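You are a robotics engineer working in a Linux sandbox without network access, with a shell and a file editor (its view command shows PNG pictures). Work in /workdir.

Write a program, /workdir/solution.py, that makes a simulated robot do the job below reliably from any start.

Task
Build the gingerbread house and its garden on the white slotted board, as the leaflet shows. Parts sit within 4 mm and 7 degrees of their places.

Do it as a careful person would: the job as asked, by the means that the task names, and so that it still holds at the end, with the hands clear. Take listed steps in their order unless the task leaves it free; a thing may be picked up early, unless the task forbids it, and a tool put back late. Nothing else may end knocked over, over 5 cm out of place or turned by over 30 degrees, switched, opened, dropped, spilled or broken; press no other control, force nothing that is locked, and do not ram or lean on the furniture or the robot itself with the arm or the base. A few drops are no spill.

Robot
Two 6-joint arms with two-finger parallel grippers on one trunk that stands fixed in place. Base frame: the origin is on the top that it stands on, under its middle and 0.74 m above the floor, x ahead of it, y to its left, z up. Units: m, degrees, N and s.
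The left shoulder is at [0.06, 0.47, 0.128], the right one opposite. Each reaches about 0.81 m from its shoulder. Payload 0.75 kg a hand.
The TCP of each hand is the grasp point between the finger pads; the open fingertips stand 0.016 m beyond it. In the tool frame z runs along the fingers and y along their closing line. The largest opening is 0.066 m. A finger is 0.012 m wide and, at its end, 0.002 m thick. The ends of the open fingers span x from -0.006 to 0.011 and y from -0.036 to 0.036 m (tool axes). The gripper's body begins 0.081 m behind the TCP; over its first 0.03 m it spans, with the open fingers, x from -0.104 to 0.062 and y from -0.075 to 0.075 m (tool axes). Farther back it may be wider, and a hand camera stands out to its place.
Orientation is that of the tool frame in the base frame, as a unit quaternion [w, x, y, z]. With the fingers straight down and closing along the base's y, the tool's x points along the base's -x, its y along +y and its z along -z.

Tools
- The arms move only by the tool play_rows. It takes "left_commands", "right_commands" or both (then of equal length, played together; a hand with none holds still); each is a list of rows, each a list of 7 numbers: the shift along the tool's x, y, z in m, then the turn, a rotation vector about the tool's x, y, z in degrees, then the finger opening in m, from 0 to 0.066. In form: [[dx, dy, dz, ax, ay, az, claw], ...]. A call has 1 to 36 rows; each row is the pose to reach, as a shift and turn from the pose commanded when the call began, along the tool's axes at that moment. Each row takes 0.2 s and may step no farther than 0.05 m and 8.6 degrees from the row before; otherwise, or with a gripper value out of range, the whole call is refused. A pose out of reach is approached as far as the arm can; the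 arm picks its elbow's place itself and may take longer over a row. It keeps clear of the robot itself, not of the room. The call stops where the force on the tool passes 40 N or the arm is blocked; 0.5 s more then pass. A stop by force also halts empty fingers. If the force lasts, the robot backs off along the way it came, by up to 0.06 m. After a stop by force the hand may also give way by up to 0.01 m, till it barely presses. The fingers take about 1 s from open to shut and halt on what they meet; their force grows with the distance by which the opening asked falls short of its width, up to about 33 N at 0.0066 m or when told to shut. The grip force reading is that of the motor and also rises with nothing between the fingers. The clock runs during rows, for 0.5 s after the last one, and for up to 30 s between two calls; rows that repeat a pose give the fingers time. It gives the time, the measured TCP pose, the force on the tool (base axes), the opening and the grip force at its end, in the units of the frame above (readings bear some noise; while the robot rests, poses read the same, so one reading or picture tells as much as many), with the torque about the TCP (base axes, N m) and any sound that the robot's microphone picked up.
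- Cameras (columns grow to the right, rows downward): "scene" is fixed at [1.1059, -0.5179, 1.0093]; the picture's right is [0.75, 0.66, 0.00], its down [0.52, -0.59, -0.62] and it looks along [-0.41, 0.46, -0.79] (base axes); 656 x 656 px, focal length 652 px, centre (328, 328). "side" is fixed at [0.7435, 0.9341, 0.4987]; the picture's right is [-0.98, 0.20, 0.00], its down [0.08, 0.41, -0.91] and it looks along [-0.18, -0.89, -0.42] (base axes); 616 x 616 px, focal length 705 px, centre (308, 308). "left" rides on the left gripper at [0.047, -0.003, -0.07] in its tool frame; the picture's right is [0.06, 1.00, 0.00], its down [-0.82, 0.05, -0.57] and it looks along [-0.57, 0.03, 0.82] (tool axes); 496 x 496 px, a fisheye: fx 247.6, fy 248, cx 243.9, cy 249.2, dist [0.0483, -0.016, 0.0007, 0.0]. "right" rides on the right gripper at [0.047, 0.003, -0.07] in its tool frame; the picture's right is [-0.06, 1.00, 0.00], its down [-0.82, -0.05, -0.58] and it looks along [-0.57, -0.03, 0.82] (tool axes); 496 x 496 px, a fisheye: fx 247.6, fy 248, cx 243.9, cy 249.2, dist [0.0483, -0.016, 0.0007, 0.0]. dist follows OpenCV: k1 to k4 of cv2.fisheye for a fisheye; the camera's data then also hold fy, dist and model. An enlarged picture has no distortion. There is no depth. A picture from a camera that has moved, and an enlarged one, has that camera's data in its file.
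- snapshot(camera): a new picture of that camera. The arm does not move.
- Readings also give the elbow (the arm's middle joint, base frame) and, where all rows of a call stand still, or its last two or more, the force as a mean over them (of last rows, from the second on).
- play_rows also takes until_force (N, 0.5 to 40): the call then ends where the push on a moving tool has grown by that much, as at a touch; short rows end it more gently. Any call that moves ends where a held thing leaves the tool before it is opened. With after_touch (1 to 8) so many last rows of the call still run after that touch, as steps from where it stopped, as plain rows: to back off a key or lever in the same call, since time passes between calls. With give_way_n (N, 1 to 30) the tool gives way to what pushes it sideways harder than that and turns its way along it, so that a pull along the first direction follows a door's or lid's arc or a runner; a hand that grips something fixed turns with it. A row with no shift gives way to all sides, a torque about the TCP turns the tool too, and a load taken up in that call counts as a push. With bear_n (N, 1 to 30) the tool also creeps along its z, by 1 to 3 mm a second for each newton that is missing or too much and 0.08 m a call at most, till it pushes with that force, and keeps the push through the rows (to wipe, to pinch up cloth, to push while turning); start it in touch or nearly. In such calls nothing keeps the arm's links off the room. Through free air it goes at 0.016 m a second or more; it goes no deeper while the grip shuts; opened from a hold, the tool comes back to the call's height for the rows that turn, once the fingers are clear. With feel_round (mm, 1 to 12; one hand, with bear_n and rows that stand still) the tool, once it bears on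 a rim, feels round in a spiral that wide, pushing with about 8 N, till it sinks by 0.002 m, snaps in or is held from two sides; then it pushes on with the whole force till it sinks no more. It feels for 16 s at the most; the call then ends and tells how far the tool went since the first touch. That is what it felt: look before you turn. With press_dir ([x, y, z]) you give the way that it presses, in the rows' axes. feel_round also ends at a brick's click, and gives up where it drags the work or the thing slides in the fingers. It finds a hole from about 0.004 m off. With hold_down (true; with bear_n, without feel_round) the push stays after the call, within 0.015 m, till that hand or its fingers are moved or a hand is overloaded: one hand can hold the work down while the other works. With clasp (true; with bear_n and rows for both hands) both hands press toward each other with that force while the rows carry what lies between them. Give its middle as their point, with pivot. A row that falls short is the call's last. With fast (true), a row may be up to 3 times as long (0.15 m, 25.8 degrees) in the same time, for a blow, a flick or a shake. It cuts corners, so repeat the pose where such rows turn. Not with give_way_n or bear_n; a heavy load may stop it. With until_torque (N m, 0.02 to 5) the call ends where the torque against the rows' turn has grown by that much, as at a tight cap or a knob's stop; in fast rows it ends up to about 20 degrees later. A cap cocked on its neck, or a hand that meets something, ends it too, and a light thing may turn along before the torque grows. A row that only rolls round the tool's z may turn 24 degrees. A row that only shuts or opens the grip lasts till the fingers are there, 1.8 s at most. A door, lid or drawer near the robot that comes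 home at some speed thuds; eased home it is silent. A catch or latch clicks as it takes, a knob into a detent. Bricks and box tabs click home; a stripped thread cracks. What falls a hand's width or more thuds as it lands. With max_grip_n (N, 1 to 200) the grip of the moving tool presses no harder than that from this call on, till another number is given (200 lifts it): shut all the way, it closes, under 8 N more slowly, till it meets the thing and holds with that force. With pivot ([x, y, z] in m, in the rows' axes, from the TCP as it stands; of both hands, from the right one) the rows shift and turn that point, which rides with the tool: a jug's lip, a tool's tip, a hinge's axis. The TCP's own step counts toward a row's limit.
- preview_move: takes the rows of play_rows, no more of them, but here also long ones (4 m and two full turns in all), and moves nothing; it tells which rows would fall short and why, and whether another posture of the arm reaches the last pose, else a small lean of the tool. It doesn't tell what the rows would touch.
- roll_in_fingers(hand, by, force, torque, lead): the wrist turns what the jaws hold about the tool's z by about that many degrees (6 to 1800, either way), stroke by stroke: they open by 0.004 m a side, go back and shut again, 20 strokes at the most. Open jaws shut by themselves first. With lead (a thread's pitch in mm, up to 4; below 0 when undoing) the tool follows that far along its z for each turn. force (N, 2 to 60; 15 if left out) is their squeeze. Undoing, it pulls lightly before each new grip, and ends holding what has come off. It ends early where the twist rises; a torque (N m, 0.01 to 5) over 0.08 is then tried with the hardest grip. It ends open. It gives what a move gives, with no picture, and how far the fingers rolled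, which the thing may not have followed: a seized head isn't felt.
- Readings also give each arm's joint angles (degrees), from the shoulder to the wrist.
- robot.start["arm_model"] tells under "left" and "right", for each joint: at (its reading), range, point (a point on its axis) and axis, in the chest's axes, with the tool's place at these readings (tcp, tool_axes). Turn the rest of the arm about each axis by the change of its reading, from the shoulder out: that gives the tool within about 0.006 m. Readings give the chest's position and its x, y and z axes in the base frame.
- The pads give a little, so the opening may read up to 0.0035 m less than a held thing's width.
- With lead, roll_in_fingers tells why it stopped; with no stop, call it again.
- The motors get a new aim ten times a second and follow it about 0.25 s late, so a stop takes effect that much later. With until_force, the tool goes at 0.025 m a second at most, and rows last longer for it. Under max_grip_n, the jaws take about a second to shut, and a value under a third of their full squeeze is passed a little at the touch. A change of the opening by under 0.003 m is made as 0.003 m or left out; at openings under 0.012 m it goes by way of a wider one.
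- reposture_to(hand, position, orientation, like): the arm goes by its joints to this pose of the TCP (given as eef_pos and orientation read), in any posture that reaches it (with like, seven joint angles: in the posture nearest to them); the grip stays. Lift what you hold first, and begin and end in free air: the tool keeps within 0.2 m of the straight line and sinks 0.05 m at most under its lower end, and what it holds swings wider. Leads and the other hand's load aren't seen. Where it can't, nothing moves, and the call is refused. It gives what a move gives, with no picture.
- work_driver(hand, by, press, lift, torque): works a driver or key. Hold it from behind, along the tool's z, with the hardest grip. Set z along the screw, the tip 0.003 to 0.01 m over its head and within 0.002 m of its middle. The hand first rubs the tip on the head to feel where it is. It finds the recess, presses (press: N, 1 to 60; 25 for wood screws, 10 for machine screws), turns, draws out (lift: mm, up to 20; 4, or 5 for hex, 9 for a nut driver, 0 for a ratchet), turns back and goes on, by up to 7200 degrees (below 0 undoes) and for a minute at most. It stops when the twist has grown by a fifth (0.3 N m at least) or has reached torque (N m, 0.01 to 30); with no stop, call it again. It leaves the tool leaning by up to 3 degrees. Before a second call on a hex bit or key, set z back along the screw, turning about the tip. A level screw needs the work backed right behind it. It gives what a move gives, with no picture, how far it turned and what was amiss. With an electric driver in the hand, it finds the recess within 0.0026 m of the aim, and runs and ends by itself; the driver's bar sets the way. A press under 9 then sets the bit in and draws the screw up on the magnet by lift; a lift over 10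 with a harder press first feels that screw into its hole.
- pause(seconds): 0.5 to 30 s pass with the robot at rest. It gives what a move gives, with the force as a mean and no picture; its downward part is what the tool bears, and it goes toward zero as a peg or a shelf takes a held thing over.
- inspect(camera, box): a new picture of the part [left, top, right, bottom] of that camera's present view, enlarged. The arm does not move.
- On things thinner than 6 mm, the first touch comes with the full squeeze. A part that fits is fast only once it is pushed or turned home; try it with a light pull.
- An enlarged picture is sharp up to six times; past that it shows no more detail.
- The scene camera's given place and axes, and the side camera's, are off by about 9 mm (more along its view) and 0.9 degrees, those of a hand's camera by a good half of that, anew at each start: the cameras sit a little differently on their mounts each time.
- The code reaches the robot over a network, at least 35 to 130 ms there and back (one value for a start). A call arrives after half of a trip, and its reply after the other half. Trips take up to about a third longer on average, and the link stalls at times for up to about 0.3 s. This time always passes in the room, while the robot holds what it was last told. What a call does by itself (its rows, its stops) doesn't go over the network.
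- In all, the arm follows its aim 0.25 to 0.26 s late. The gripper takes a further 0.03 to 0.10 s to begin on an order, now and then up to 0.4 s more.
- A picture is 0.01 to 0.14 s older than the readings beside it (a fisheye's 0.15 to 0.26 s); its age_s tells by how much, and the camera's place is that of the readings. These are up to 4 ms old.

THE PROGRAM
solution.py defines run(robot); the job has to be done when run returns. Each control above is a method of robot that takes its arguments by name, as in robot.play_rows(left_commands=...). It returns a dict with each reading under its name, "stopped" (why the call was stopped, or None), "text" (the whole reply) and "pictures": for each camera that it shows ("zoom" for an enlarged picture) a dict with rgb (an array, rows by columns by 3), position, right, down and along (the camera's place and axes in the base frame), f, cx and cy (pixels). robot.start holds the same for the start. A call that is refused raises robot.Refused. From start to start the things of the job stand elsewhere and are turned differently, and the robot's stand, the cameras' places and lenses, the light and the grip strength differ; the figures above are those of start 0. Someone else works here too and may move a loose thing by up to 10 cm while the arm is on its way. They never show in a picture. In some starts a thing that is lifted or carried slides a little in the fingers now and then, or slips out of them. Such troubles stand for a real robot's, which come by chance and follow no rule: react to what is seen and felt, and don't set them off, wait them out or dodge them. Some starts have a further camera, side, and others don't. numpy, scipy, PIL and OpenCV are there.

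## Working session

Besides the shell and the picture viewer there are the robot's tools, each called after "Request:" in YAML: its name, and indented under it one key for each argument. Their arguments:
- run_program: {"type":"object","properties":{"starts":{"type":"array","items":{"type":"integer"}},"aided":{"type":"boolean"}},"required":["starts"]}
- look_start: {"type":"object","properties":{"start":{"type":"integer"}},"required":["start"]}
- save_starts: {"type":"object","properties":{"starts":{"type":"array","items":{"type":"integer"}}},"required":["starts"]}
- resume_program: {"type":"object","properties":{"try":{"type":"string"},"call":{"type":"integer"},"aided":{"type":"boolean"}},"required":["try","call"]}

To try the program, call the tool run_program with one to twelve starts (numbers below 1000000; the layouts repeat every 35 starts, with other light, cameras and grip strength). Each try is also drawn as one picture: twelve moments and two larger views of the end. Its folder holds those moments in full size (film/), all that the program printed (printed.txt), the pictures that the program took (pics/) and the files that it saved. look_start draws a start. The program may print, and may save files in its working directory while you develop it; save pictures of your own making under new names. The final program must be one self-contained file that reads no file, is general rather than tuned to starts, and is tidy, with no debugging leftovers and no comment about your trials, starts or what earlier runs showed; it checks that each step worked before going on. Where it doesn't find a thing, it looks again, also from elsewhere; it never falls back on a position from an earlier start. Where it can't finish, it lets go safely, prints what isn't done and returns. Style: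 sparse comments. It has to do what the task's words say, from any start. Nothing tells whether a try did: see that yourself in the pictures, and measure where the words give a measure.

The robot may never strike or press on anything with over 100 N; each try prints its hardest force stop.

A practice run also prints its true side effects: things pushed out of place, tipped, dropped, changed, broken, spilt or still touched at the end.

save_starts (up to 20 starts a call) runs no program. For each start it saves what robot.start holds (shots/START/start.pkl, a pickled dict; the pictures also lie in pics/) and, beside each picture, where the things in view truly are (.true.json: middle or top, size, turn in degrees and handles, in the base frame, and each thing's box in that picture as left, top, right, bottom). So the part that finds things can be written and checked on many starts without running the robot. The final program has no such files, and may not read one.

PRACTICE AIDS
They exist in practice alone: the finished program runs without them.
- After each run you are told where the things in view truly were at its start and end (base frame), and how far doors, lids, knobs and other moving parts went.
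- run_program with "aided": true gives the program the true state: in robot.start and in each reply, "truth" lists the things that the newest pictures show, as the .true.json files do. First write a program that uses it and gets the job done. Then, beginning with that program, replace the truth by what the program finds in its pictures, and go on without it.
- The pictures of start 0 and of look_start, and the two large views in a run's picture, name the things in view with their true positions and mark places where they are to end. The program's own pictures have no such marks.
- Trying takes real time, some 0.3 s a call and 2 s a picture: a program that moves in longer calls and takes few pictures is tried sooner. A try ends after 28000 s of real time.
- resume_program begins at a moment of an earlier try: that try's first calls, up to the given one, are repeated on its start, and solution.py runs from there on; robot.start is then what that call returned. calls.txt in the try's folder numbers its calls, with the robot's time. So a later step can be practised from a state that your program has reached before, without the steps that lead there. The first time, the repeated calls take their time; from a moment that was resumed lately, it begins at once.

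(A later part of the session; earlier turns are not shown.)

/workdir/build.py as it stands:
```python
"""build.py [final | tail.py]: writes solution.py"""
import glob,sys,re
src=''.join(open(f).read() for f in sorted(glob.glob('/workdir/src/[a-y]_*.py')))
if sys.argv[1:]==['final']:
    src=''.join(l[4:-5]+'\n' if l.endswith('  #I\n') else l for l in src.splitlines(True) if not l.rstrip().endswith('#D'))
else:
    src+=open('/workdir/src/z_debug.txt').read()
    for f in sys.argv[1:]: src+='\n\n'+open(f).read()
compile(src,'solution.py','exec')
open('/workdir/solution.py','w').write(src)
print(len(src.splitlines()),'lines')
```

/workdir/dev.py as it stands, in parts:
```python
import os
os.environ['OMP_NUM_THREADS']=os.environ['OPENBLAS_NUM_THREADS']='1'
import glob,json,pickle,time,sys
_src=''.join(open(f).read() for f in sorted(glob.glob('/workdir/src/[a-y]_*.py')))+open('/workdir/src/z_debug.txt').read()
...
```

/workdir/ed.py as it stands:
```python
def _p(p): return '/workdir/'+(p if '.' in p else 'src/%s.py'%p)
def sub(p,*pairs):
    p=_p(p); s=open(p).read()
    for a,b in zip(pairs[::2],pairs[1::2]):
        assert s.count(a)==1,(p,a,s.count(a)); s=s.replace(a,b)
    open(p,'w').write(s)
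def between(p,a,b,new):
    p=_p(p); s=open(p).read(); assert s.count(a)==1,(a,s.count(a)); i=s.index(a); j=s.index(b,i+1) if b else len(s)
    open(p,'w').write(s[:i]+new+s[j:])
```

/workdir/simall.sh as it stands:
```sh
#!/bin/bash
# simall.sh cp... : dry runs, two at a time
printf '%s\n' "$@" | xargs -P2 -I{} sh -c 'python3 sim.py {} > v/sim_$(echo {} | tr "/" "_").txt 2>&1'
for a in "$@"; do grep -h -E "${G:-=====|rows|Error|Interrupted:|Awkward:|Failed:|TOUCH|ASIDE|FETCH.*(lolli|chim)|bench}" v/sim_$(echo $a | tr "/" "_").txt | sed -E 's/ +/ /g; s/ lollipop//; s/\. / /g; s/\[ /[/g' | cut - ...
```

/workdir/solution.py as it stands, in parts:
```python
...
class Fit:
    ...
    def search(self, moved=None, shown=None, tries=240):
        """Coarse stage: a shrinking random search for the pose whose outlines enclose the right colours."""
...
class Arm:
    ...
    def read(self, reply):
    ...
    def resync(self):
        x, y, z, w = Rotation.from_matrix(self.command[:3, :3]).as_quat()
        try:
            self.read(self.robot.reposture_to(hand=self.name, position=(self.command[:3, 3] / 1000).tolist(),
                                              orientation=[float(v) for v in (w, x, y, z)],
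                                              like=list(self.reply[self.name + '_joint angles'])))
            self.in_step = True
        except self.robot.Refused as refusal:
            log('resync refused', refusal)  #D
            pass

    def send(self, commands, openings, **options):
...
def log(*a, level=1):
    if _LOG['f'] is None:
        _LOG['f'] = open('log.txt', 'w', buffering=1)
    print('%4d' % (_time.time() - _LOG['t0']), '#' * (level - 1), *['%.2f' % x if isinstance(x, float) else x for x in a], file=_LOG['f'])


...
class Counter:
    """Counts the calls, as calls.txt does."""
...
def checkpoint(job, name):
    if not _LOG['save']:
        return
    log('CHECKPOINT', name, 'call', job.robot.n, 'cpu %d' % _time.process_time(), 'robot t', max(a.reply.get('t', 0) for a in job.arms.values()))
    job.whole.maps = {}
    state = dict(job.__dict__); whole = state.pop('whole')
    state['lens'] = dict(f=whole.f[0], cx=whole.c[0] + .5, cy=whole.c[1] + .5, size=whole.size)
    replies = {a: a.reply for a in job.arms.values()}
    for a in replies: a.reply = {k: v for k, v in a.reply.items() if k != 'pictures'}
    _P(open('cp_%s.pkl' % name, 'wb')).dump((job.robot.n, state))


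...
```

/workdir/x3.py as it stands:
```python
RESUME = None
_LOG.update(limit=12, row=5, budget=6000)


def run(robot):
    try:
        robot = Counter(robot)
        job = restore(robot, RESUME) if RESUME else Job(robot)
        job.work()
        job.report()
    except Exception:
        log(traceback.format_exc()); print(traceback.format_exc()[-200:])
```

```bash
cd /workdir && python3 build.py final && sed -n 1,350p solution.py
```

```text
2461 lines
"""Builds the gingerbread house and its garden. Lengths are in mm, angles in radians."""
import contextlib
import functools
import itertools

import cv2
import numpy as np
from scipy.spatial import ConvexHull
from scipy.spatial.transform import Rotation

cv2.setNumThreads(1)
norm = np.linalg.norm
rad = np.radians
DEG = np.pi / 180
UP = np.array([0., 0, 1])


# ---------------------------------------------------------------- poses

def turn(axis, angle):
    i, j = ((1, 2), (2, 0), (0, 1))[axis]
    T = np.zeros(np.shape(angle) + (4, 4))
    T[..., axis, axis] = T[..., 3, 3] = 1
    T[..., i, i] = T[..., j, j] = np.cos(angle)
    T[..., j, i] = np.sin(angle)
    T[..., i, j] = -T[..., j, i]
    return T


def shift(x=0., y=0., z=0.):
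    T = np.eye(4)
    T[:3, 3] = x, y, z
    return T


def at(x, y, z=0., yaw=0.):
    return shift(x, y, z) @ turn(2, rad(yaw))


def inv(T):
    I = np.zeros_like(T)
    I[..., :3, :3] = np.swapaxes(T[..., :3, :3], -1, -2)
    I[..., :3, 3:] = -I[..., :3, :3] @ T[..., :3, 3:]
    I[..., 3, 3] = 1
    return I


def apply(T, points):
    return np.asarray(points) @ np.swapaxes(T[..., :3, :3], -1, -2) + (T[:3, 3] if T.ndim == 2 else T[..., None, :3, 3])


def from_twist(v):
    T = shift(*v[:3])
    T[:3, :3] = Rotation.from_rotvec(v[3:]).as_matrix()
    return T


def to_twist(T):
    return np.r_[T[:3, 3], Rotation.from_matrix(T[:3, :3]).as_rotvec()]


def about(point, T):
    return shift(*point) @ T @ shift(*-np.asarray(point, float))


def blend(A, B, k):
    return A @ from_twist(k * to_twist(inv(A) @ B))


def apart(A, B):
    v = to_twist(inv(A) @ B)
    return norm(v[:3]), norm(v[3:])


def unit(v):
    return v / np.maximum(norm(v, axis=-1, keepdims=True), 1e-12)


def wrap(a):
    return (a + np.pi) % (2 * np.pi) - np.pi


def spread(*sigma):
    """The covariance of a pose from its six deviations in mm and degrees."""
    return np.diag(np.square(np.multiply(sigma, [1, 1, 1, DEG, DEG, DEG])))


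def adjoint(T):
    R = T[:3, :3]
    return np.block([[R, np.cross(T[:3, 3], R.T).T], [np.zeros((3, 3)), R]])


def yaw_of(T):
    return np.arctan2(T[1, 0], T[0, 0])


# ---------------------------------------------------------------- shapes

TEAL, WHITE, GINGER, GREEN, RED, PINK, BLUE, DARK, WOOD, CREAM, ANY = COLOURS = range(11)


class Shape:
    """A union of convex pieces, each given as (corner points, colour), with samples along its edges.

    Rims are the outlines of slots or icing on its faces: (polygon, the plane's frame, the colour round it).
    """

    def __init__(self, pieces, rims=(), ball=None, step=1.5, bevel=1., grain=4.):
        self.ball, self.bevel = ball, bevel
        self.pieces = [(np.array(p, float), ball[2] if c is None else c) for p, c in pieces]
        planes, edges = [], []
        for points, colour in pieces:
            faces, lines = self.facets(np.array(points, float))
            planes.append(faces)
            edges += [(*line, colour, False) for line in lines if colour is not None]
        for outline, T, colour in rims:
            outline = apply(T, np.c_[outline, np.zeros(len(outline))])
            for a, b in zip(outline, np.roll(outline, -1, 0)):
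                edges.append((a, b, T[:3, 2], unit(np.cross(T[:3, 2], b - a)), colour, True))
        self.faces = [faces.astype(np.float32) for faces in planes]
        self.planes = np.vstack(self.faces)
        self.first = np.cumsum([0] + [len(p) for p in planes[:-1]])
        self.corners = np.vstack([p for p, _ in pieces]).astype(float)
        self.low, self.high = self.corners.min(0), self.corners.max(0)
        self.centre = (self.low + self.high) / 2
        self.radius = norm(self.corners - self.centre, axis=1).max()
        rows = []
        for a, b, n1, n2, colour, rim in edges:
            n = max(1, round(norm(b - a) / step))
            line = np.r_[unit(b - a), n1, n2, colour, rim, norm(b - a) / n]
            rows.append(np.c_[a + np.outer((np.arange(n) + .5) / n, b - a), np.tile(line, (n, 1))])
        rows = np.vstack(rows)
        p, n1, n2 = rows[:, :3], rows[:, 6:9], rows[:, 9:12]
        buried = np.min([self.distance(p + .3 * unit(d)) for d in (n1 + n2, n1 - n2, n2 - n1)], 0) < 0
        self.edges = rows[~buried | (rows[:, 13] > 0)]
        cloud = np.vstack([self.corners, self.edges[self.edges[:, 13] == 0, :3]])
        self.cloud = cloud[np.unique(np.floor(cloud / grain + .31), axis=0, return_index=True)[1]]

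    @staticmethod
    def facets(points):
        hull = ConvexHull(points)
        eq = hull.equations
        lines = []
        for i, neighbours in enumerate(hull.neighbors):
            for k, j in enumerate(neighbours):
                if i < j and eq[i, :3] @ eq[j, :3] < .9995:
                    a, b = points[np.delete(hull.simplices[i], k)]
                    lines.append((a, b, eq[i, :3], eq[j, :3]))
        return eq[np.unique(eq.round(3) + 0., axis=0, return_index=True)[1]], lines

    @functools.lru_cache(None)
    def skin(self, count):
        """Samples of the surface: point, normal, colour and area."""
        rows = []
        for points, colour in self.pieces:
            hull = ConvexHull(points)
            for t, eq in zip(points[hull.simplices], hull.equations):
                rows.append(np.r_[t.ravel(), eq[:3], colour, norm(np.cross(t[1] - t[0], t[2] - t[0])) / 2])
        rows, i = np.array(rows), np.arange(count) + .5
        area = np.cumsum(rows[:, 13])
        rows = rows[np.searchsorted(area, i / count * area[-1])]
        a, b = i * .754878 % 1, i * .56984 % 1
        weights = np.c_[np.minimum(a, b), np.abs(a - b), 1 - np.maximum(a, b)]
        p = np.einsum('nk,nki->ni', weights, rows[:, :9].reshape(-1, 3, 3))
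        return np.c_[p, rows[:, 9:13], np.full(count, area[-1] / count)][self.distance(p + .3 * rows[:, 9:12]) > 0]

    def heights(self, points):
        return points.astype(np.float32) @ self.planes[:, :3].T + self.planes[:, 3]

    def distance(self, points):
        p = np.ones((4, points.size // 3), np.float32)
        p[:3] = points.reshape(-1, 3).T
        return functools.reduce(np.minimum, [(faces @ p).max(0) for faces in self.faces]).reshape(points.shape[:-1])

    def entry(self, points, eye, margin=0.):
        """For each piece, how far along the way from each point to the eye it is left (-1 if missed)."""
        b = self.heights(points) - margin
        slope = self.heights(eye) - margin - b
        t = -b / np.where(np.abs(slope) < 1e-6, 1e-6, slope)
        enter = np.maximum.reduceat(np.where(slope <= -1e-6, t, 0), self.first, axis=1)
        leave = np.minimum.reduceat(np.where(slope > -1e-6, t, 1), self.first, axis=1)
        return np.where(np.maximum(enter, 0) < np.minimum(leave, 1), leave, -1)


def box(x, y, z):
    return list(itertools.product(*[(-v, v) if np.isscalar(v) else v for v in (x, y, z)]))


def arc(radius, z, first=-90, last=90):
    return [(radius * np.cos(a), z + radius * np.sin(a)) for a in rad(np.arange(first, last + 1, 15))]


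def rod(radius, z0, z1):
    return [(x, y, z) for x, y in arc(radius, 0, 0, 345) for z in (z0, z1)]


def plate(colour, whole, paired=(), icing=()):
    """An 8 mm biscuit from half outlines (x, z) that span its middle or stand on both sides of it."""
    pieces = [[(s * x, y, z) for x, z in half for s in (-1, 1) for y in (-4, 4)] for half in whole]
    pieces += [[(s * x, y, z) for x, z in half for y in (-4, 4)] for half in paired for s in (-1, 1)]
    rims = [(outline, at(0, 0, 0, a) @ turn(0, rad(90)) @ shift(z=4.4), colour) for outline in icing for a in (0, 180)]
    return Shape([(p, colour) for p in pieces], rims)


def lollipop(colour):
    ring = [(np.cos(a), np.sin(a)) for a in rad(np.arange(0, 360, 45))]
    ball = [(BALL * np.cos(e) * x, BALL * np.cos(e) * y, STICK + BALL * np.sin(e))
            for e in rad([-68, -23, 23, 68]) for x, y in ring]
    return Shape([(rod(1.2, 0, 1) + rod(2.5, 2, STICK), WHITE), (ball, None)], ball=(np.array([0, 0, STICK]), BALL, colour))


def slotted(size, colour, seats, extra=()):
    rims = [(np.multiply([(-1, -1), (-1, 1), (1, 1), (1, -1)], size[:2]) / 2, shift(z=size[2]), colour)]
    for kind, T in seats:
        half, top = TAB.get(kind, 0) + .3, T @ shift(z=size[2] - T[2, 3])
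        if kind in TAB:
            rims.append(([(-half, -4.3), (half, -4.3), (half, 4.3), (-half, 4.3)], top, colour))
        elif not extra:
            rims.append((arc(2.8, 0, 0, 345)[::2], top, colour))
    return Shape([(box(size[0] / 2, size[1] / 2, (5.5, size[2])), colour), *extra], rims, step=2., bevel=0., grain=8.)


BALL, STICK = 11., 51.5
LOLLIPOPS = {'blue lollipop': BLUE, 'red lollipop': RED, 'green lollipop': GREEN}
TAB = {'wall': 30, 'gable': 45, 'door': 14, 'ridge': 59, 'notched tree': 15, 'pointed tree': 15,
       'snowman': 13, 'man': 13, 'fence': 25}
BOARD_TOP, RACK_TOP, FLOOR = 20., 14., 6.
HOUSE = at(-20, 35, FLOOR, 90)
ROOF = turn(0, rad(40)) @ shift(0, 32, 0)

# The leaflet's steps in order: each part and its place on the board.
STEPS = [
    ('wall', at(-59, 35, FLOOR, 90)), ('wall', at(19, 35, FLOOR, 90)),
    ('gable', at(-20, 80, FLOOR)), ('gable', at(-20, -10, FLOOR)),
    ('door', at(-20, -22.7, FLOOR)),
    ('roof', HOUSE @ shift(0, -55, 66.5) @ ROOF), ('roof', HOUSE @ at(0, 55, 66.5, 180) @ ROOF),
    ('ridge', HOUSE @ shift(z=86)), ('chimney', HOUSE @ shift(z=115)),
    ('notched tree', at(95, 55, FLOOR)), ('pointed tree', at(95, 55, BOARD_TOP, 90)),
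    ('snowman', at(106, -22, FLOOR)), ('man', at(52, -32, FLOOR)),
    ('blue lollipop', at(-115, 50, FLOOR)), ('red lollipop', at(-52, -52, FLOOR)),
    ('green lollipop', at(10, -52, FLOOR)),
    ('fence', at(-123, -45, FLOOR, 90)), ('fence', at(-90, -84, FLOOR)),
    ('fence', at(35, -84, FLOOR)), ('fence', at(98, -84, FLOOR))]
BUILDING, GARDEN = range(9), range(9, 20)
BOARD_SEATS = [(k, T) for k, T in STEPS if T[2, 3] == FLOOR]
RACK_SEATS = {
    'house rack': [(k, at(x, y, 5, 90)) for k, x, y in (
        ('wall', -40, -88), ('wall', -100, 88), ('gable', -40, 55), ('gable', -100, -55),
        ('door', 18, -112), ('ridge', 18, 65))],
    'garden rack': [(k, at(x, y, 5, 90)) for k, x, y in (
        ('notched tree', -80, -55), ('pointed tree', -80, 55), ('fence', 28, -82), ('man', 28, 0),
        ('snowman', 28, 80), ('fence', 82, -82), ('fence', 82, 0), ('fence', 82, 82),
        ('green lollipop', -26, -75), ('blue lollipop', -26, 0), ('red lollipop', -26, 75))]}

SHAPES = {
    'board': slotted((270, 200, BOARD_TOP), WHITE, BOARD_SEATS),
    'house rack': slotted((270, 280, RACK_TOP), TEAL, RACK_SEATS['house rack']),
    'garden rack': slotted((220, 240, RACK_TOP), TEAL, RACK_SEATS['garden rack'],
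                           [(box((-34, -18), (y - 8, y + 8), (10, 22)), TEAL) for y in (-75, 0, 75)]),
    'leaflet': Shape([([(x, y, z) for y in (-209, 209) for x, z in ((0, 0), (-150, 262), (-160, 0))], WHITE)],
                     step=3., bevel=0., grain=12.),
    'wall': plate(GINGER, [[(30, 0), (30, 20)], [(40, 14.3), (40, 72)]]),
    'gable': plate(GINGER, [[(45, 0), (45, 60)], [(45, 50.3), (57.3, 59.7), (55, 66.5), (22.2, 94)]],
                   [[(4.5, 90), (4.5, 100), (7.5, 103), (11.5, 103), (27, 90)],
                    [(57.3, 59.7), (64.5, 68.8), (60.7, 72), (51.5, 63.1)]]),
    'door': plate(DARK, [[(14, 0)] + arc(14, 44, 0)],
                  icing=[[(8.8, 15), (11.2, 15)] + arc(11.2, 44, 0, 180) + [(-11.2, 15), (-8.8, 15)] + arc(8.8, 44, 0, 180)[::-1]]),
    'ridge': plate(GINGER, [[(59, 6.3), (59, 38)], [(38, 0), (40, 2), (40, 10)]],
                   [[(52, 0), (50, 2), (50, 10), (59, 10), (59, 0)],
                    [(12.5, 30), (12.5, 40), (14.5, 42), (59, 42), (59, 30)]]),
    'notched tree': plate(GREEN, [[(15, 0), (15, 30)], [(30.5, 22), (17.3, 48.3)]],
                          [[(4.5, 44), (25.5, 44), (14, 65.7), (4.5, 65.7)],
                           [(4.5, 60), (18.5, 65.7), (8.5, 83.5), (6.5, 83.5), (4.5, 81.5)]]),
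    'pointed tree': plate(GREEN, [[(23.1, 35.3), (14.3, 52.5)], [(18.5, 52.5), (0, 82)]],
                          [[(6.5, 0), (4.5, 2), (4.5, 12), (15, 12), (15, 0)],
                           [(4.5, 8.5), (31, 8.5), (17.1, 35.3), (4.5, 35.3)],
                           [(4.5, 30.7), (25.5, 30.7), (20.7, 40), (4.5, 40)]]),
    'snowman': plate(CREAM, [[(13, 0), (13, 20)], arc(17, 29), arc(11, 53)]),
    'man': plate(GINGER, [[(13, 0), (13, 17), (8, 31)], [(8, 25), (8, 50)], [(8, 37.5), (19, 40), (21, 44), (19.5, 48), (8, 48.5)], arc(9.2, 57)]),
    'fence': plate(GINGER, [[(25, 0), (25, 36.5)]],
                   [[(x - 6.25, 36.5), (x, 43), (x + 6.25, 36.5), (x, 30)] for x in (6.25, 18.75)]),
    'roof': Shape([(box(59, 31.5, (0, 6)), GINGER), (rod(11, 4, 23.4), PINK)]),
    'chimney': Shape([(box(11.75, 11.75, (9, 28.5)), RED), (box(11.75, (4.5, 11.75), (0, 12)), RED),
                      (box(11.75, (-11.75, -4.5), (0, 12)), RED), (box(12.6, 12.6, (28.5, 33)), WHITE)]),
    **{kind: lollipop(colour) for kind, colour in LOLLIPOPS.items()}}


def section(x0, x1, y0, y1, z):
    return box((x0, x1), (y0, y1), (z,))


# The gripper in its tool frame; the finger is the one on the +y side, shut.
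KNUCKLE = section(-16.8, 17.3, 4.5, 20.6, -28)
FINGER_TIP = section(-1.2, 8.5, .1, 1.8, 15.5) + KNUCKLE
FINGER_ROOT = KNUCKLE + section(-21, 29, 6.2, 26, -44) + section(-24, 29, 7.7, 26, -58) + section(-16, 24, 8, 26, -78)
FINGERS = [Shape([(np.array(p) * [1, side, 1], DARK) for p in (FINGER_TIP, FINGER_ROOT)], bevel=0.) for side in (1, -1)]
TIPS = [Shape([(np.array(FINGER_TIP) * [1, side, 1], DARK)], step=.7, bevel=0.) for side in (1, -1)]
for tip in TIPS:
    tip.edges = tip.edges[tip.edges[:, 2] > -24]
PALM = [Shape([(box(*size), DARK)], step=8., grain=8.) for size in (
    ((46, 66), 8, (-88, -66)), ((-14, 26), 75, (-105, -73)), ((-28, 37), 27, (-215, -88)),
    ((-104, -50), 24, (-140, -92)), ((-50, -28), 15, (-135, -110)))]
LINKS = [Shape([(box(*size), DARK)], step=15., grain=15.) for size in (((-80, 25), 40, (0, 330)), (28, 35, (-20, 310)))]
PAD = np.array([3.7, 0, 12])
SIGHT = unit(PAD - [47, 0, -70])


class Body:
    """A thing, a tool or a camera, posed in the frame of its parent."""

    def __init__(self, kind, T, parent=None, shape=None):
        self.kind, self.parent, self.shape = kind, parent, shape or SHAPES.get(kind)
        self.pivot = np.zeros(3) if self.shape is None else self.shape.centre
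        self.T, self.cov, self.margin = T, np.zeros((6, 6)), .5

    @property
    def T(self):
        return self.rel if self.parent is None else self.parent.T @ self.rel

    @T.setter
    def T(self, T):
        self.rel = T if self.parent is None else inv(self.parent.T) @ T

    @property
    def centre(self):
        return apply(self.T, self.shape.centre)

    def attach(self, parent):
        T, self.parent = self.T, parent
        self.T = T

    def doubt(self, *sigma, frame=None):
        A = np.eye(6) if frame is None else adjoint(inv(self.T @ shift(*self.pivot)) @ frame)
        self.cov = self.cov + A @ spread(*sigma) @ A.T

    def frozen(self):
        twin = Body(self.kind, self.T, None, self.shape)
        twin.margin = self.margin
        return twin

    def line(self):
        return [self] + ([] if self.parent is None else self.parent.line())

    def distance(self, points):
        return self.shape.distance(apply(inv(self.T), points))


# ---------------------------------------------------------------- vision

# Colour clusters: class, then mean and spread of log(R/G), log(B/G) and log brightness.
```

```bash
cd /workdir && cat src/h_push.py; sed -n 110,190p src/e_plan.py
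```

```text
# ---------------------------------------------------------------- sliding the board and the racks

def slid(base, contacts, strokes, steps=10):
    """The poses that a base goes through while each of these points on it is pushed along its stroke."""
    reach = .55 * np.sqrt(4 * np.prod(base.shape.high[:2]))
    centre, yaw, poses = np.tile(base.T[:2, 3], (len(contacts), 1)), np.full(len(contacts), yaw_of(base.T)), []
    for k in range(steps):
        r, d = contacts + strokes * (k + .5) / steps - centre - strokes / steps / 2, strokes / steps
        v = (reach ** 2 * d + r * np.sum(r * d, 1)[:, None]) / (reach ** 2 + np.sum(r * r, 1))[:, None]
        centre, yaw = centre + v, yaw + (r[:, 0] * v[:, 1] - r[:, 1] * v[:, 0]) / reach ** 2
        poses.append(turn(2, yaw))
        poses[-1][:, :2, 3] = centre
    return np.stack(poses, 1)


def miss(poses, goal):
    turned = wrap(np.arctan2(poses[..., 1, 0], poses[..., 0, 0]) - yaw_of(goal))
    return np.hypot(norm(poses[..., :2, 3] - goal[:2, 3], axis=-1), 150 * turned)


@functools.lru_cache(None)
def nudges(top):
    """Poses of the shut hand that touch a side face of this height, which stands at x = 0 facing -x, and their costs.

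    A finger whose shank bears on the upper edge is firm: it can push aslant, where a fingertip would slip.
    """
    tips = np.vstack([finger.edges[:, :3] for finger in FINGERS])
    rows = []
    for forward, aside, roll in itertools.product((-25, -12, 0, 14, 30, 45), (-45, -32, -17, 0, 17, 32, 45), (0, 90, 180, 270)):
        T = turn(0, rad(aside)) @ turn(1, rad(-forward)) @ turn(2, rad(roll)) @ DOWN
        T = shift(z=top / 2 - 2.5 - apply(T, tips)[:, 2].min()) @ T
        low = apply(T, tips)
        if forward > -20 or roll == 180:
            rows.append((shift(-low[low[:, 2] < top, 0].max(), -apply(T, PAD)[1]) @ T,
                         (min(forward - 5, 35) / 22) ** 2 + (aside / 30) ** 2, forward < (20 if roll % 180 else 5)))
    return [np.array(column) for column in zip(*rows)]


class Pusher(Hands):
    """Slides the bases over the table with a fingertip."""

    def strokes(self, base, goal, widest):
        """Straight pushes that bring the base near the goal, best first: cost, contact frame on the base, stroke."""
        half, rows = base.shape.high, []
        far = norm(goal[:2, 3] - base.T[:2, 3])
        for k, along, slant, length in itertools.product(range(4), np.linspace(-.7, .7, 15), range(-widest, widest + 1, 3), (.85, 1, 1.15)):
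            frame = turn(2, k * np.pi / 2) @ shift(-half[k % 2], along * half[1 - k % 2])
            stroke = (base.T @ frame @ turn(2, rad(slant)))[:2, 0] * max(far, 15) * length
            if stroke @ (goal[:2, 3] - base.T[:2, 3]) > 0:
                rows.append((abs(slant) / 10, frame, stroke))
        costs, frames, strokes = map(np.array, zip(*rows))
        poses = slid(base, (base.T @ frames)[:, :2, 3], strokes)
        costs = costs + miss(poses[:, -1], goal)
        fixed, chosen = self.named('leaflet', *[k for k in BASES if k != base.kind]), []

        def gap(T):
            return min(clearance(base.shape, T, fixed, 8, table=False))

        need = min(gap(base.T[None]) - 3, 4)
        for i in np.argsort(costs)[:600]:
            if costs[i] < miss(base.T, goal) - 3 and all(norm(frames[i, :2, 3] - c[1][:2, 3]) > 5 for c in chosen) and gap(poses[i]) > need:
                chosen.append((costs[i], frames[i], strokes[i]))
                if len(chosen) == 9:
                    break
        return chosen

    def plan_push(self, base, goal):
        tools, costs, firm = nudges(base.shape.high[2])
        riders = self.riders(base)
        if base.kind == 'board' and any(b.kind == 'roof' for b in riders):
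            # The fingers' narrow edges make the board judder more than a finger's back, and judder shifts the roofs.
            costs = costs + 4 * (np.abs(tools[:, 1, 1]) > np.abs(tools[:, 1, 0]))
        bases = [b for b in self.named(*BASES) if b is not base]
        best = (np.inf,)
        options = [(*s, costs + np.where(firm == (widest > 3), 0, np.inf)) for widest in (24, 3) for s in self.strokes(base, goal, widest)]
        for cost, frame, stroke, costs in options:
            for arm in self.arms.values():
                T = base.T @ frame @ shift(-2) @ tools
                ways = [T @ shift(z=-55)] + [shift(*stroke * k) @ T for k in (0, .35, .7, 1)] + [shift(*stroke, 45) @ T]
                q = arm.joints(np.stack(ways, 1))
                total = cost / 5 + costs + self.whim(len(costs)) + strain(q).max(1) + 20 * (np.ptp(q[..., 5], axis=1) > 3)
                order = np.argsort(total)[:40]
                order = order[total[order] < best[0]]
                if not len(order):
                    continue
                near = room(arm, q[order, :2].reshape(-1, 6), [b for b in riders if b is not base], 0, 12, table=False).reshape(-1, 2).min(1)
                rest = room(arm, q[order].reshape(-1, 6), self.others(*riders, *bases), 0, 12, table=False).reshape(-1, 6).min(1)
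                squeeze = room(arm, q[order, :2].reshape(-1, 6), bases, 0, 12, table=False).reshape(-1, 2).min(1)
                free = np.minimum(near, rest)
                total = total[order] + np.where((free < 3) | (squeeze < -2.5), np.inf, ((12 - free) / 5) ** 2 + ((12 - squeeze) / 5) ** 2)
                if total.min() < best[0]:
                    i = total.argmin()
                    best = total[i], arm, frame, tools[order[i]], stroke, max(1 + squeeze[i] / 2, 2)
        return best

    def push(self, base, arm, frame, tool, stroke, standoff):
        def start(gap):
            return base.T @ frame @ shift(-gap) @ tool

        def behind(far):
            return apply(T, PAD) + far * way - apply(arm.tool.T, PAD)

        self.give_way(arm)
        self.travel(arm, arm.joints(start(standoff) @ shift(z=-55)), 0)
        for gap in standoff + np.array([0, 4, -2]):
            arm.move(start(gap) @ shift(z=-35))
            if not self.verify([self.glance(arm)]).sound:
                raise Interrupted('the %s is not to be seen' % base.kind)
            T = start(gap)
            arm.move(T @ shift(z=-20), T @ shift(z=-15), pace=7)
            arm.move(T, pace=5, touching=True)
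            log('  at edge', gap, arm.tool.T[:3, 3] - T[:3, 3], arm.reply[arm.name + '_wrist_force'])  #D
            if apply(arm.tool.T, PAD)[2] < apply(T, PAD)[2] + 4:
                break
        else:
            arm.move(T @ shift(z=-35))
            raise Interrupted('the fingertip does not get down beside the %s' % base.kind)
        T, way, lead = start(0), np.r_[unit(stroke), 0], np.zeros(3)
        try:
            arm.move(T, pace=4, touching=True, force=4 * way - 1.5 * UP)
            # The soft arm trails and rises under the load, so each leg is led by what the last one left.
            for far in (min(norm(stroke), 25), norm(stroke), norm(stroke)):
                if behind(far) @ way > 3:
                    arm.move(shift(*far * way + lead) @ T, pace=9, touching=True, force=8 * way - 2.5 * UP)
                    lead = np.clip(lead + behind(far), (-14, -14, -5), (14, 14, 0))
                    log('  leg', far, behind(far), lead, arm.reply[arm.name + '_wrist_force'])  #D
            log('  pushed', stroke, arm.tool.T[:3, 3] - T[:3, 3], arm.reply[arm.name + '_wrist_force'])  #D
        finally:
            base.T = slid(base, (base.T @ frame)[None, :2, 3], -behind(0)[None, :2])[0, -1]
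            base.doubt(5, 5, 0, 0, 0, 2.5)
            arm.relax()
            T = shift(*-4 * way) @ arm.tool.T
            arm.move(T, shift(z=20) @ T, shift(z=45) @ T @ shift(z=-10))
            for _ in range(2):
                fit = self.observe([self.glance(arm), self.overview()], base)
                if fit.sound and fit.share(*self.riders(base)) > .55:
                    break
                base.doubt(20, 20, 0, 0, 0, 8)

    def passing(self, base, start, end):
        """The loose parts on the table, each with its clearances from the base on the way between these poses."""
        way = np.array([blend(start, end, k) for k in np.linspace(0, 1, 16)])
        return [(part, clearance(base.shape, way, [part], 30, table=False)) for part in self.things
                if part.parent is None and part.kind not in BASES + ('leaflet',)]

    def stow(self, part):
        """Puts a part on its rack, or else on the table, where it is out of the way and can be taken anew."""
        garden = [kind for kind, _ in STEPS].index(part.kind) in GARDEN
        rack = self.named('garden rack' if garden else 'house rack')[0]
        arm = next((a for a in self.arms.values() if a.held is part), self.arms['left' if garden else 'right'])
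        self.give_way(arm)
        if part.kind in TAB:
            seats = np.array(self.seats(rack, part.kind))
            if not len(seats):
                raise Interrupted('there is no room for the %s on its rack' % part.kind)
            self.fetch(arm, part, rack, seats)
            return self.fit_in(arm, rack, seats)
        if not garden:
            seats = np.array([at(x, y, RACK_TOP, a) for x in range(20, 121, 10) for y in range(-120, 121, 10) for a in range(0, 180, 30)])
            free = clearance(part.shape, rack.T @ seats, self.others(part, rack), 25, table=False)
            overhang = (np.abs(apply(seats, part.shape.corners)[..., :2]) - rack.shape.high[:2]).max((1, 2))
            merit = np.where(free > 5, free - .3 * np.maximum(overhang, 0), -np.inf)
            seats = seats[np.argsort(-merit)[:min(120, np.isfinite(merit).sum()):3]]
            if len(seats) and (arm.held or self.plan(arm, part, rack.T @ seats)[0] < 15):
                self.fetch(arm, part, rack, seats)
                return self.lay(arm, rack, seats)
        if arm.held:
            return self.lay(arm, self.table, self.resting_places(arm, part))
        self.set_aside(arm, part, self.detour(arm, part))

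    def slide(self, base, goal, within):
        """Clears the way and pushes the base to the goal."""
        for _ in range(7):
            if miss(base.T, goal) < within:
                return
            far = norm(goal[:2, 3] - base.T[:2, 3])
            ahead = [part for part, free in self.passing(base, base.T, goal)
                     if free.min() < min(14, free[0] - 4) or free.min() < 4 and not part.shape.ball]
            for part in dict.fromkeys([arm.held for arm in self.arms.values() if arm.held] + ahead):
                self.stow(part)
            for count in range(int(far / 220) + 1, int(far / 60) + 2):
                cost, *push = self.plan_push(base, blend(base.T, goal, 1 / count))
                if cost < 12:
                    break
            log('PUSH', base.kind, tw(base.T), 'to', tw(goal), cost, push and (push[0].name, push[1][:2, 3], tw(push[2] @ DOWN)[3:], push[3]))  #D
            if cost == np.inf:
                return
            start = base.T
            self.push(base, *push)
            stirred = [part for part, free in self.passing(base, start, base.T) if free.min() < 4]
            stirred += [part for part in self.named(*LOLLIPOPS) if part.parent is base and part.T[2, 2] < .9]
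            for part in stirred:
                self.lose(part)
            self.hunt(stirred)
            cover = np.mean(shape.distance(np.vstack([ring * r + (x, 0, z) for r in (2, 4, 6)])) < 0)
            rows += [(pinch((x, 0, z), one, t), 8, (t / 35) ** 2 + (x / 16) ** 2 + ((z - liked) / 20) ** 2 + 8 * (1 - cover))
                     for t in range(-50, 51, 10) if cover > .7]
    return [np.array(column) for column in zip(*rows)]


def astray(part, T):
    """How far a part's middle is from where it would be at this pose, and by what angle it is turned from it."""
    if part.shape.ball:
        return norm(apply(part.T, part.shape.ball[0]) - apply(T, part.shape.ball[0])), np.arccos(part.T[:3, 2] @ T[:3, 2] * .9999) / 2
    trace = np.trace(inv(T) @ part.T @ symmetries(part.kind), axis1=1, axis2=2).max()
    return norm(part.centre - apply(T, part.shape.centre)), np.arccos(min(trace / 2 - 1, 1))


def gape(width):
    return np.minimum(np.maximum(width + 12, 26), 66)


EXTREMES = np.array(box(5, 14, (15,)) + box((-14, 26), 75, (-73,)) + box((-104, 66), 10, (-90,)) + box(30, 30, (-215,)))


class Stance:
    """The cost of having the hand on a part with each grasp at each of some poses; clearance is checked on demand."""

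    def __init__(self, arm, kind, poses, others, lift=40, wanted=True):
        self.arm, self.others, self.lift = arm, others, lift
        self.tools, self.widths, _ = grasps(kind)
        self.poses = (poses[:, None] @ symmetries(kind)).reshape(-1, 4, 4)
        self.cost = np.full((len(self.tools), len(self.poses)), np.inf)
        lowest = functools.reduce(np.minimum, (self.tools @ np.r_[p, 1] @ self.poses[:, 2].T for p in EXTREMES))
        pairs = np.argwhere((lowest > 1.5) & np.reshape(wanted, (-1, 1)))
        for chunk in np.array_split(pairs, len(pairs) // 3000 + 1):
            q = self.postures(*chunk.T)
            self.cost[tuple(chunk.T)] = strain(q).max(1) + 20 * (np.ptp(q[..., 5], axis=1) > 3)
        self.unchecked, self.bias = np.isfinite(self.cost), 0.

    def postures(self, rows, columns):
        T = self.poses[columns] @ self.tools[rows]
        return self.arm.joints(np.stack([T, T @ shift(z=-18), T @ shift(z=-45), shift(z=self.lift) @ T], 1))

    def check(self, rows, columns, haste=.12):
        """Adds the cost of narrowness to these entries and tells if the first had it already. The rest grow dearer."""
        fresh = self.unchecked[rows, columns]
        for width in np.unique(self.widths[rows[fresh]]):
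            i = fresh & (self.widths[rows] == width)
            q = self.postures(rows[i], columns[i])[:, :3]
            free = room(self.arm, q.reshape(-1, 6), self.others, gape(width), 9).reshape(-1, 3).min(1)
            self.cost[rows[i], columns[i]] += np.where(free < 1, np.inf, ((9 - free) / 3.5) ** 2) - self.bias
        self.unchecked[rows, columns] = False
        self.cost += haste * self.unchecked
        self.bias += haste
        return not fresh[0]

    def by_grasp(self):
        for _ in range(16):
            self.check(np.arange(len(self.cost)), self.cost.argmin(1))
        return np.where(self.unchecked, np.inf, self.cost).min(1)

    def by_pose(self, costs, count):
        """For each of the given poses, the least cost of taking the part there."""
        for _ in range(12):
            total = (self.cost.T + costs).reshape(count, -1)
            self.check(*np.divmod(total.argmin(1) + np.arange(count) * total.shape[1], len(costs))[::-1])
        return (np.where(self.unchecked, np.inf, self.cost).T + costs).reshape(count, -1).min(1)


def choose(costs, *stances):
    """The grasp that suits all these stances best: its cost, its index, and the pose chosen in each."""
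    for _ in range(150):
        total = costs + sum(s.cost.min(1) for s in stances)
        rows = np.argsort(total)[:min(24, np.isfinite(total).sum())]
        if not len(rows):
            break
        if all([s.check(rows, s.cost[rows].argmin(1), .05) for s in stances]):
            return (total[rows[0]], rows[0], *[s.cost[rows[0]].argmin() for s in stances])
    return (np.inf,) + (0,) * (1 + len(stances))
```

```bash
cd /workdir && cat > p.py <<'EOF'
from ed import *
sub('d_arm',"""        try:
            self.read(self.robot.reposture_to(""","""        with contextlib.suppress(self.robot.Refused):
            self.read(self.robot.reposture_to(""",
"""        except self.robot.Refused as refusal:
            log('resync refused', refusal)  #D
            pass
""","")
sub('src/z_debug.txt',"""    log('CHECKPOINT', name,""","""    import os
    while os.path.exists('cp_%s.pkl' % name): name += 'b'
    log('CHECKPOINT', name,""")
EOF
python3 p.py; python3 build.py final; cat > unused.py <<'EOF'
import ast,collections,re
s=open('solution.py').read(); t=ast.parse(s)
words=collections.Counter(re.findall(r'\w+',s))
for n in ast.walk(t):
    if isinstance(n,(ast.FunctionDef,ast.ClassDef)) and words[n.name]<2 and not n.name.startswith('__'): print('unused def',n.name)
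    if isinstance(n,ast.Attribute) and isinstance(n.ctx,ast.Store) and words[n.attr]<2: print('unused attr',n.attr)
for n in t.body:
    if isinstance(n,ast.Assign):
        for m in ast.walk(n):
            if isinstance(m,ast.Name) and isinstance(m.ctx,ast.Store) and words[m.id]<2: print('unused global',m.id)
for f in ast.walk(t):
    if isinstance(f,ast.FunctionDef):
        st={m.id for m in ast.walk(f) if isinstance(m,ast.Name) and isinstance(m.ctx,ast.Store)}|{a.arg for a in f.args.args}
        ld={m.id for m in ast.walk(f) if isinstance(m,ast.Name) and isinstance(m.ctx,ast.Load)}
        u=st-ld-{'_','self'}
        if u: print(f.name,u)
print([ (i+1,len(l)) for i,l in enumerate(s.splitlines()) if len(l)>135])
print([l for l in s.splitlines() if re.search(r'\b(log|tw|record|checkpoint|troubled|open|pickle)\(',l)])
EOF
python3 unused.py; grep -n '#' solution.py | grep -v '# ----' | cut -c1-170
```

```text
2459 lines
unused def run
[(279, 147), (1649, 152), (2033, 140), (2048, 140), (2062, 139), (2073, 141), (2077, 138), (2143, 138)]
['# Colour clusters: class, then mean and spread of log(R/G), log(B/G) and log brightness.', '            log = np.log(cv2.GaussianBlur(self.rgb, (0, 0), .6) + 6)', '            like[TEAL] += .6 * like[WHITE] * (g > np.log(253))']
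231:# The leaflet's steps in order: each part and its place on the board.
292:# The gripper in its tool frame; the finger is the one on the +y side, shut.
350:# Colour clusters: class, then mean and spread of log(R/G), log(B/G) and log brightness.
662:            # Blur swells or shrinks each outline a little, so that its size tells little about its distance.
919:        # Errors of the joints' zeros, the base's place and tilt, the two long links and the tool's pose.
923:        # For each joint: sag per torque, friction, friction per torque, and what these leave unexplained here.
1197:            # The stick must not hide behind the ball from the hand's camera.
1391:            # A hand's camera alone cannot tell whether the arm or a base is out of place.
1647:        # The pictures leave a shift and turn of everything over the table open; the camera's given pose settles it.
1659:# How far a part sinks into its place from the first touch.
1913:                # A gable may lean outward, and has to be fetched with the notch.
1929:                # The ridge can swing in the fingers, so its depth does not tell whether it has caught.
2058:            # The fingers' narrow edges make the board judder more than a finger's back, and judder shifts the roofs.
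2107:            # The soft arm trails and rises under the load, so each leg is led by what the last one left.
2182:# A rack whose middle lies no farther to the side than the arms' feet stays on the table.
2301:            # A ridge that rides on one gable looks much like one that lies in both, so each case gets a fit of its own.
```

```bash
cd /workdir && python3 build.py x3.py && FAST=1 G='TROUBLE|DONE|Error|built|Not done' ./simall.sh 5 13 2>&1 | tail -4; cp -r src src_bak10; df -h /workdir | tail -1
```

```text
2623 lines
 19 DONE [] [2, 8, 2]
 16 DONE [] [13, 8, 0]
/dev/vda        252G   17G   65G  21% /
```

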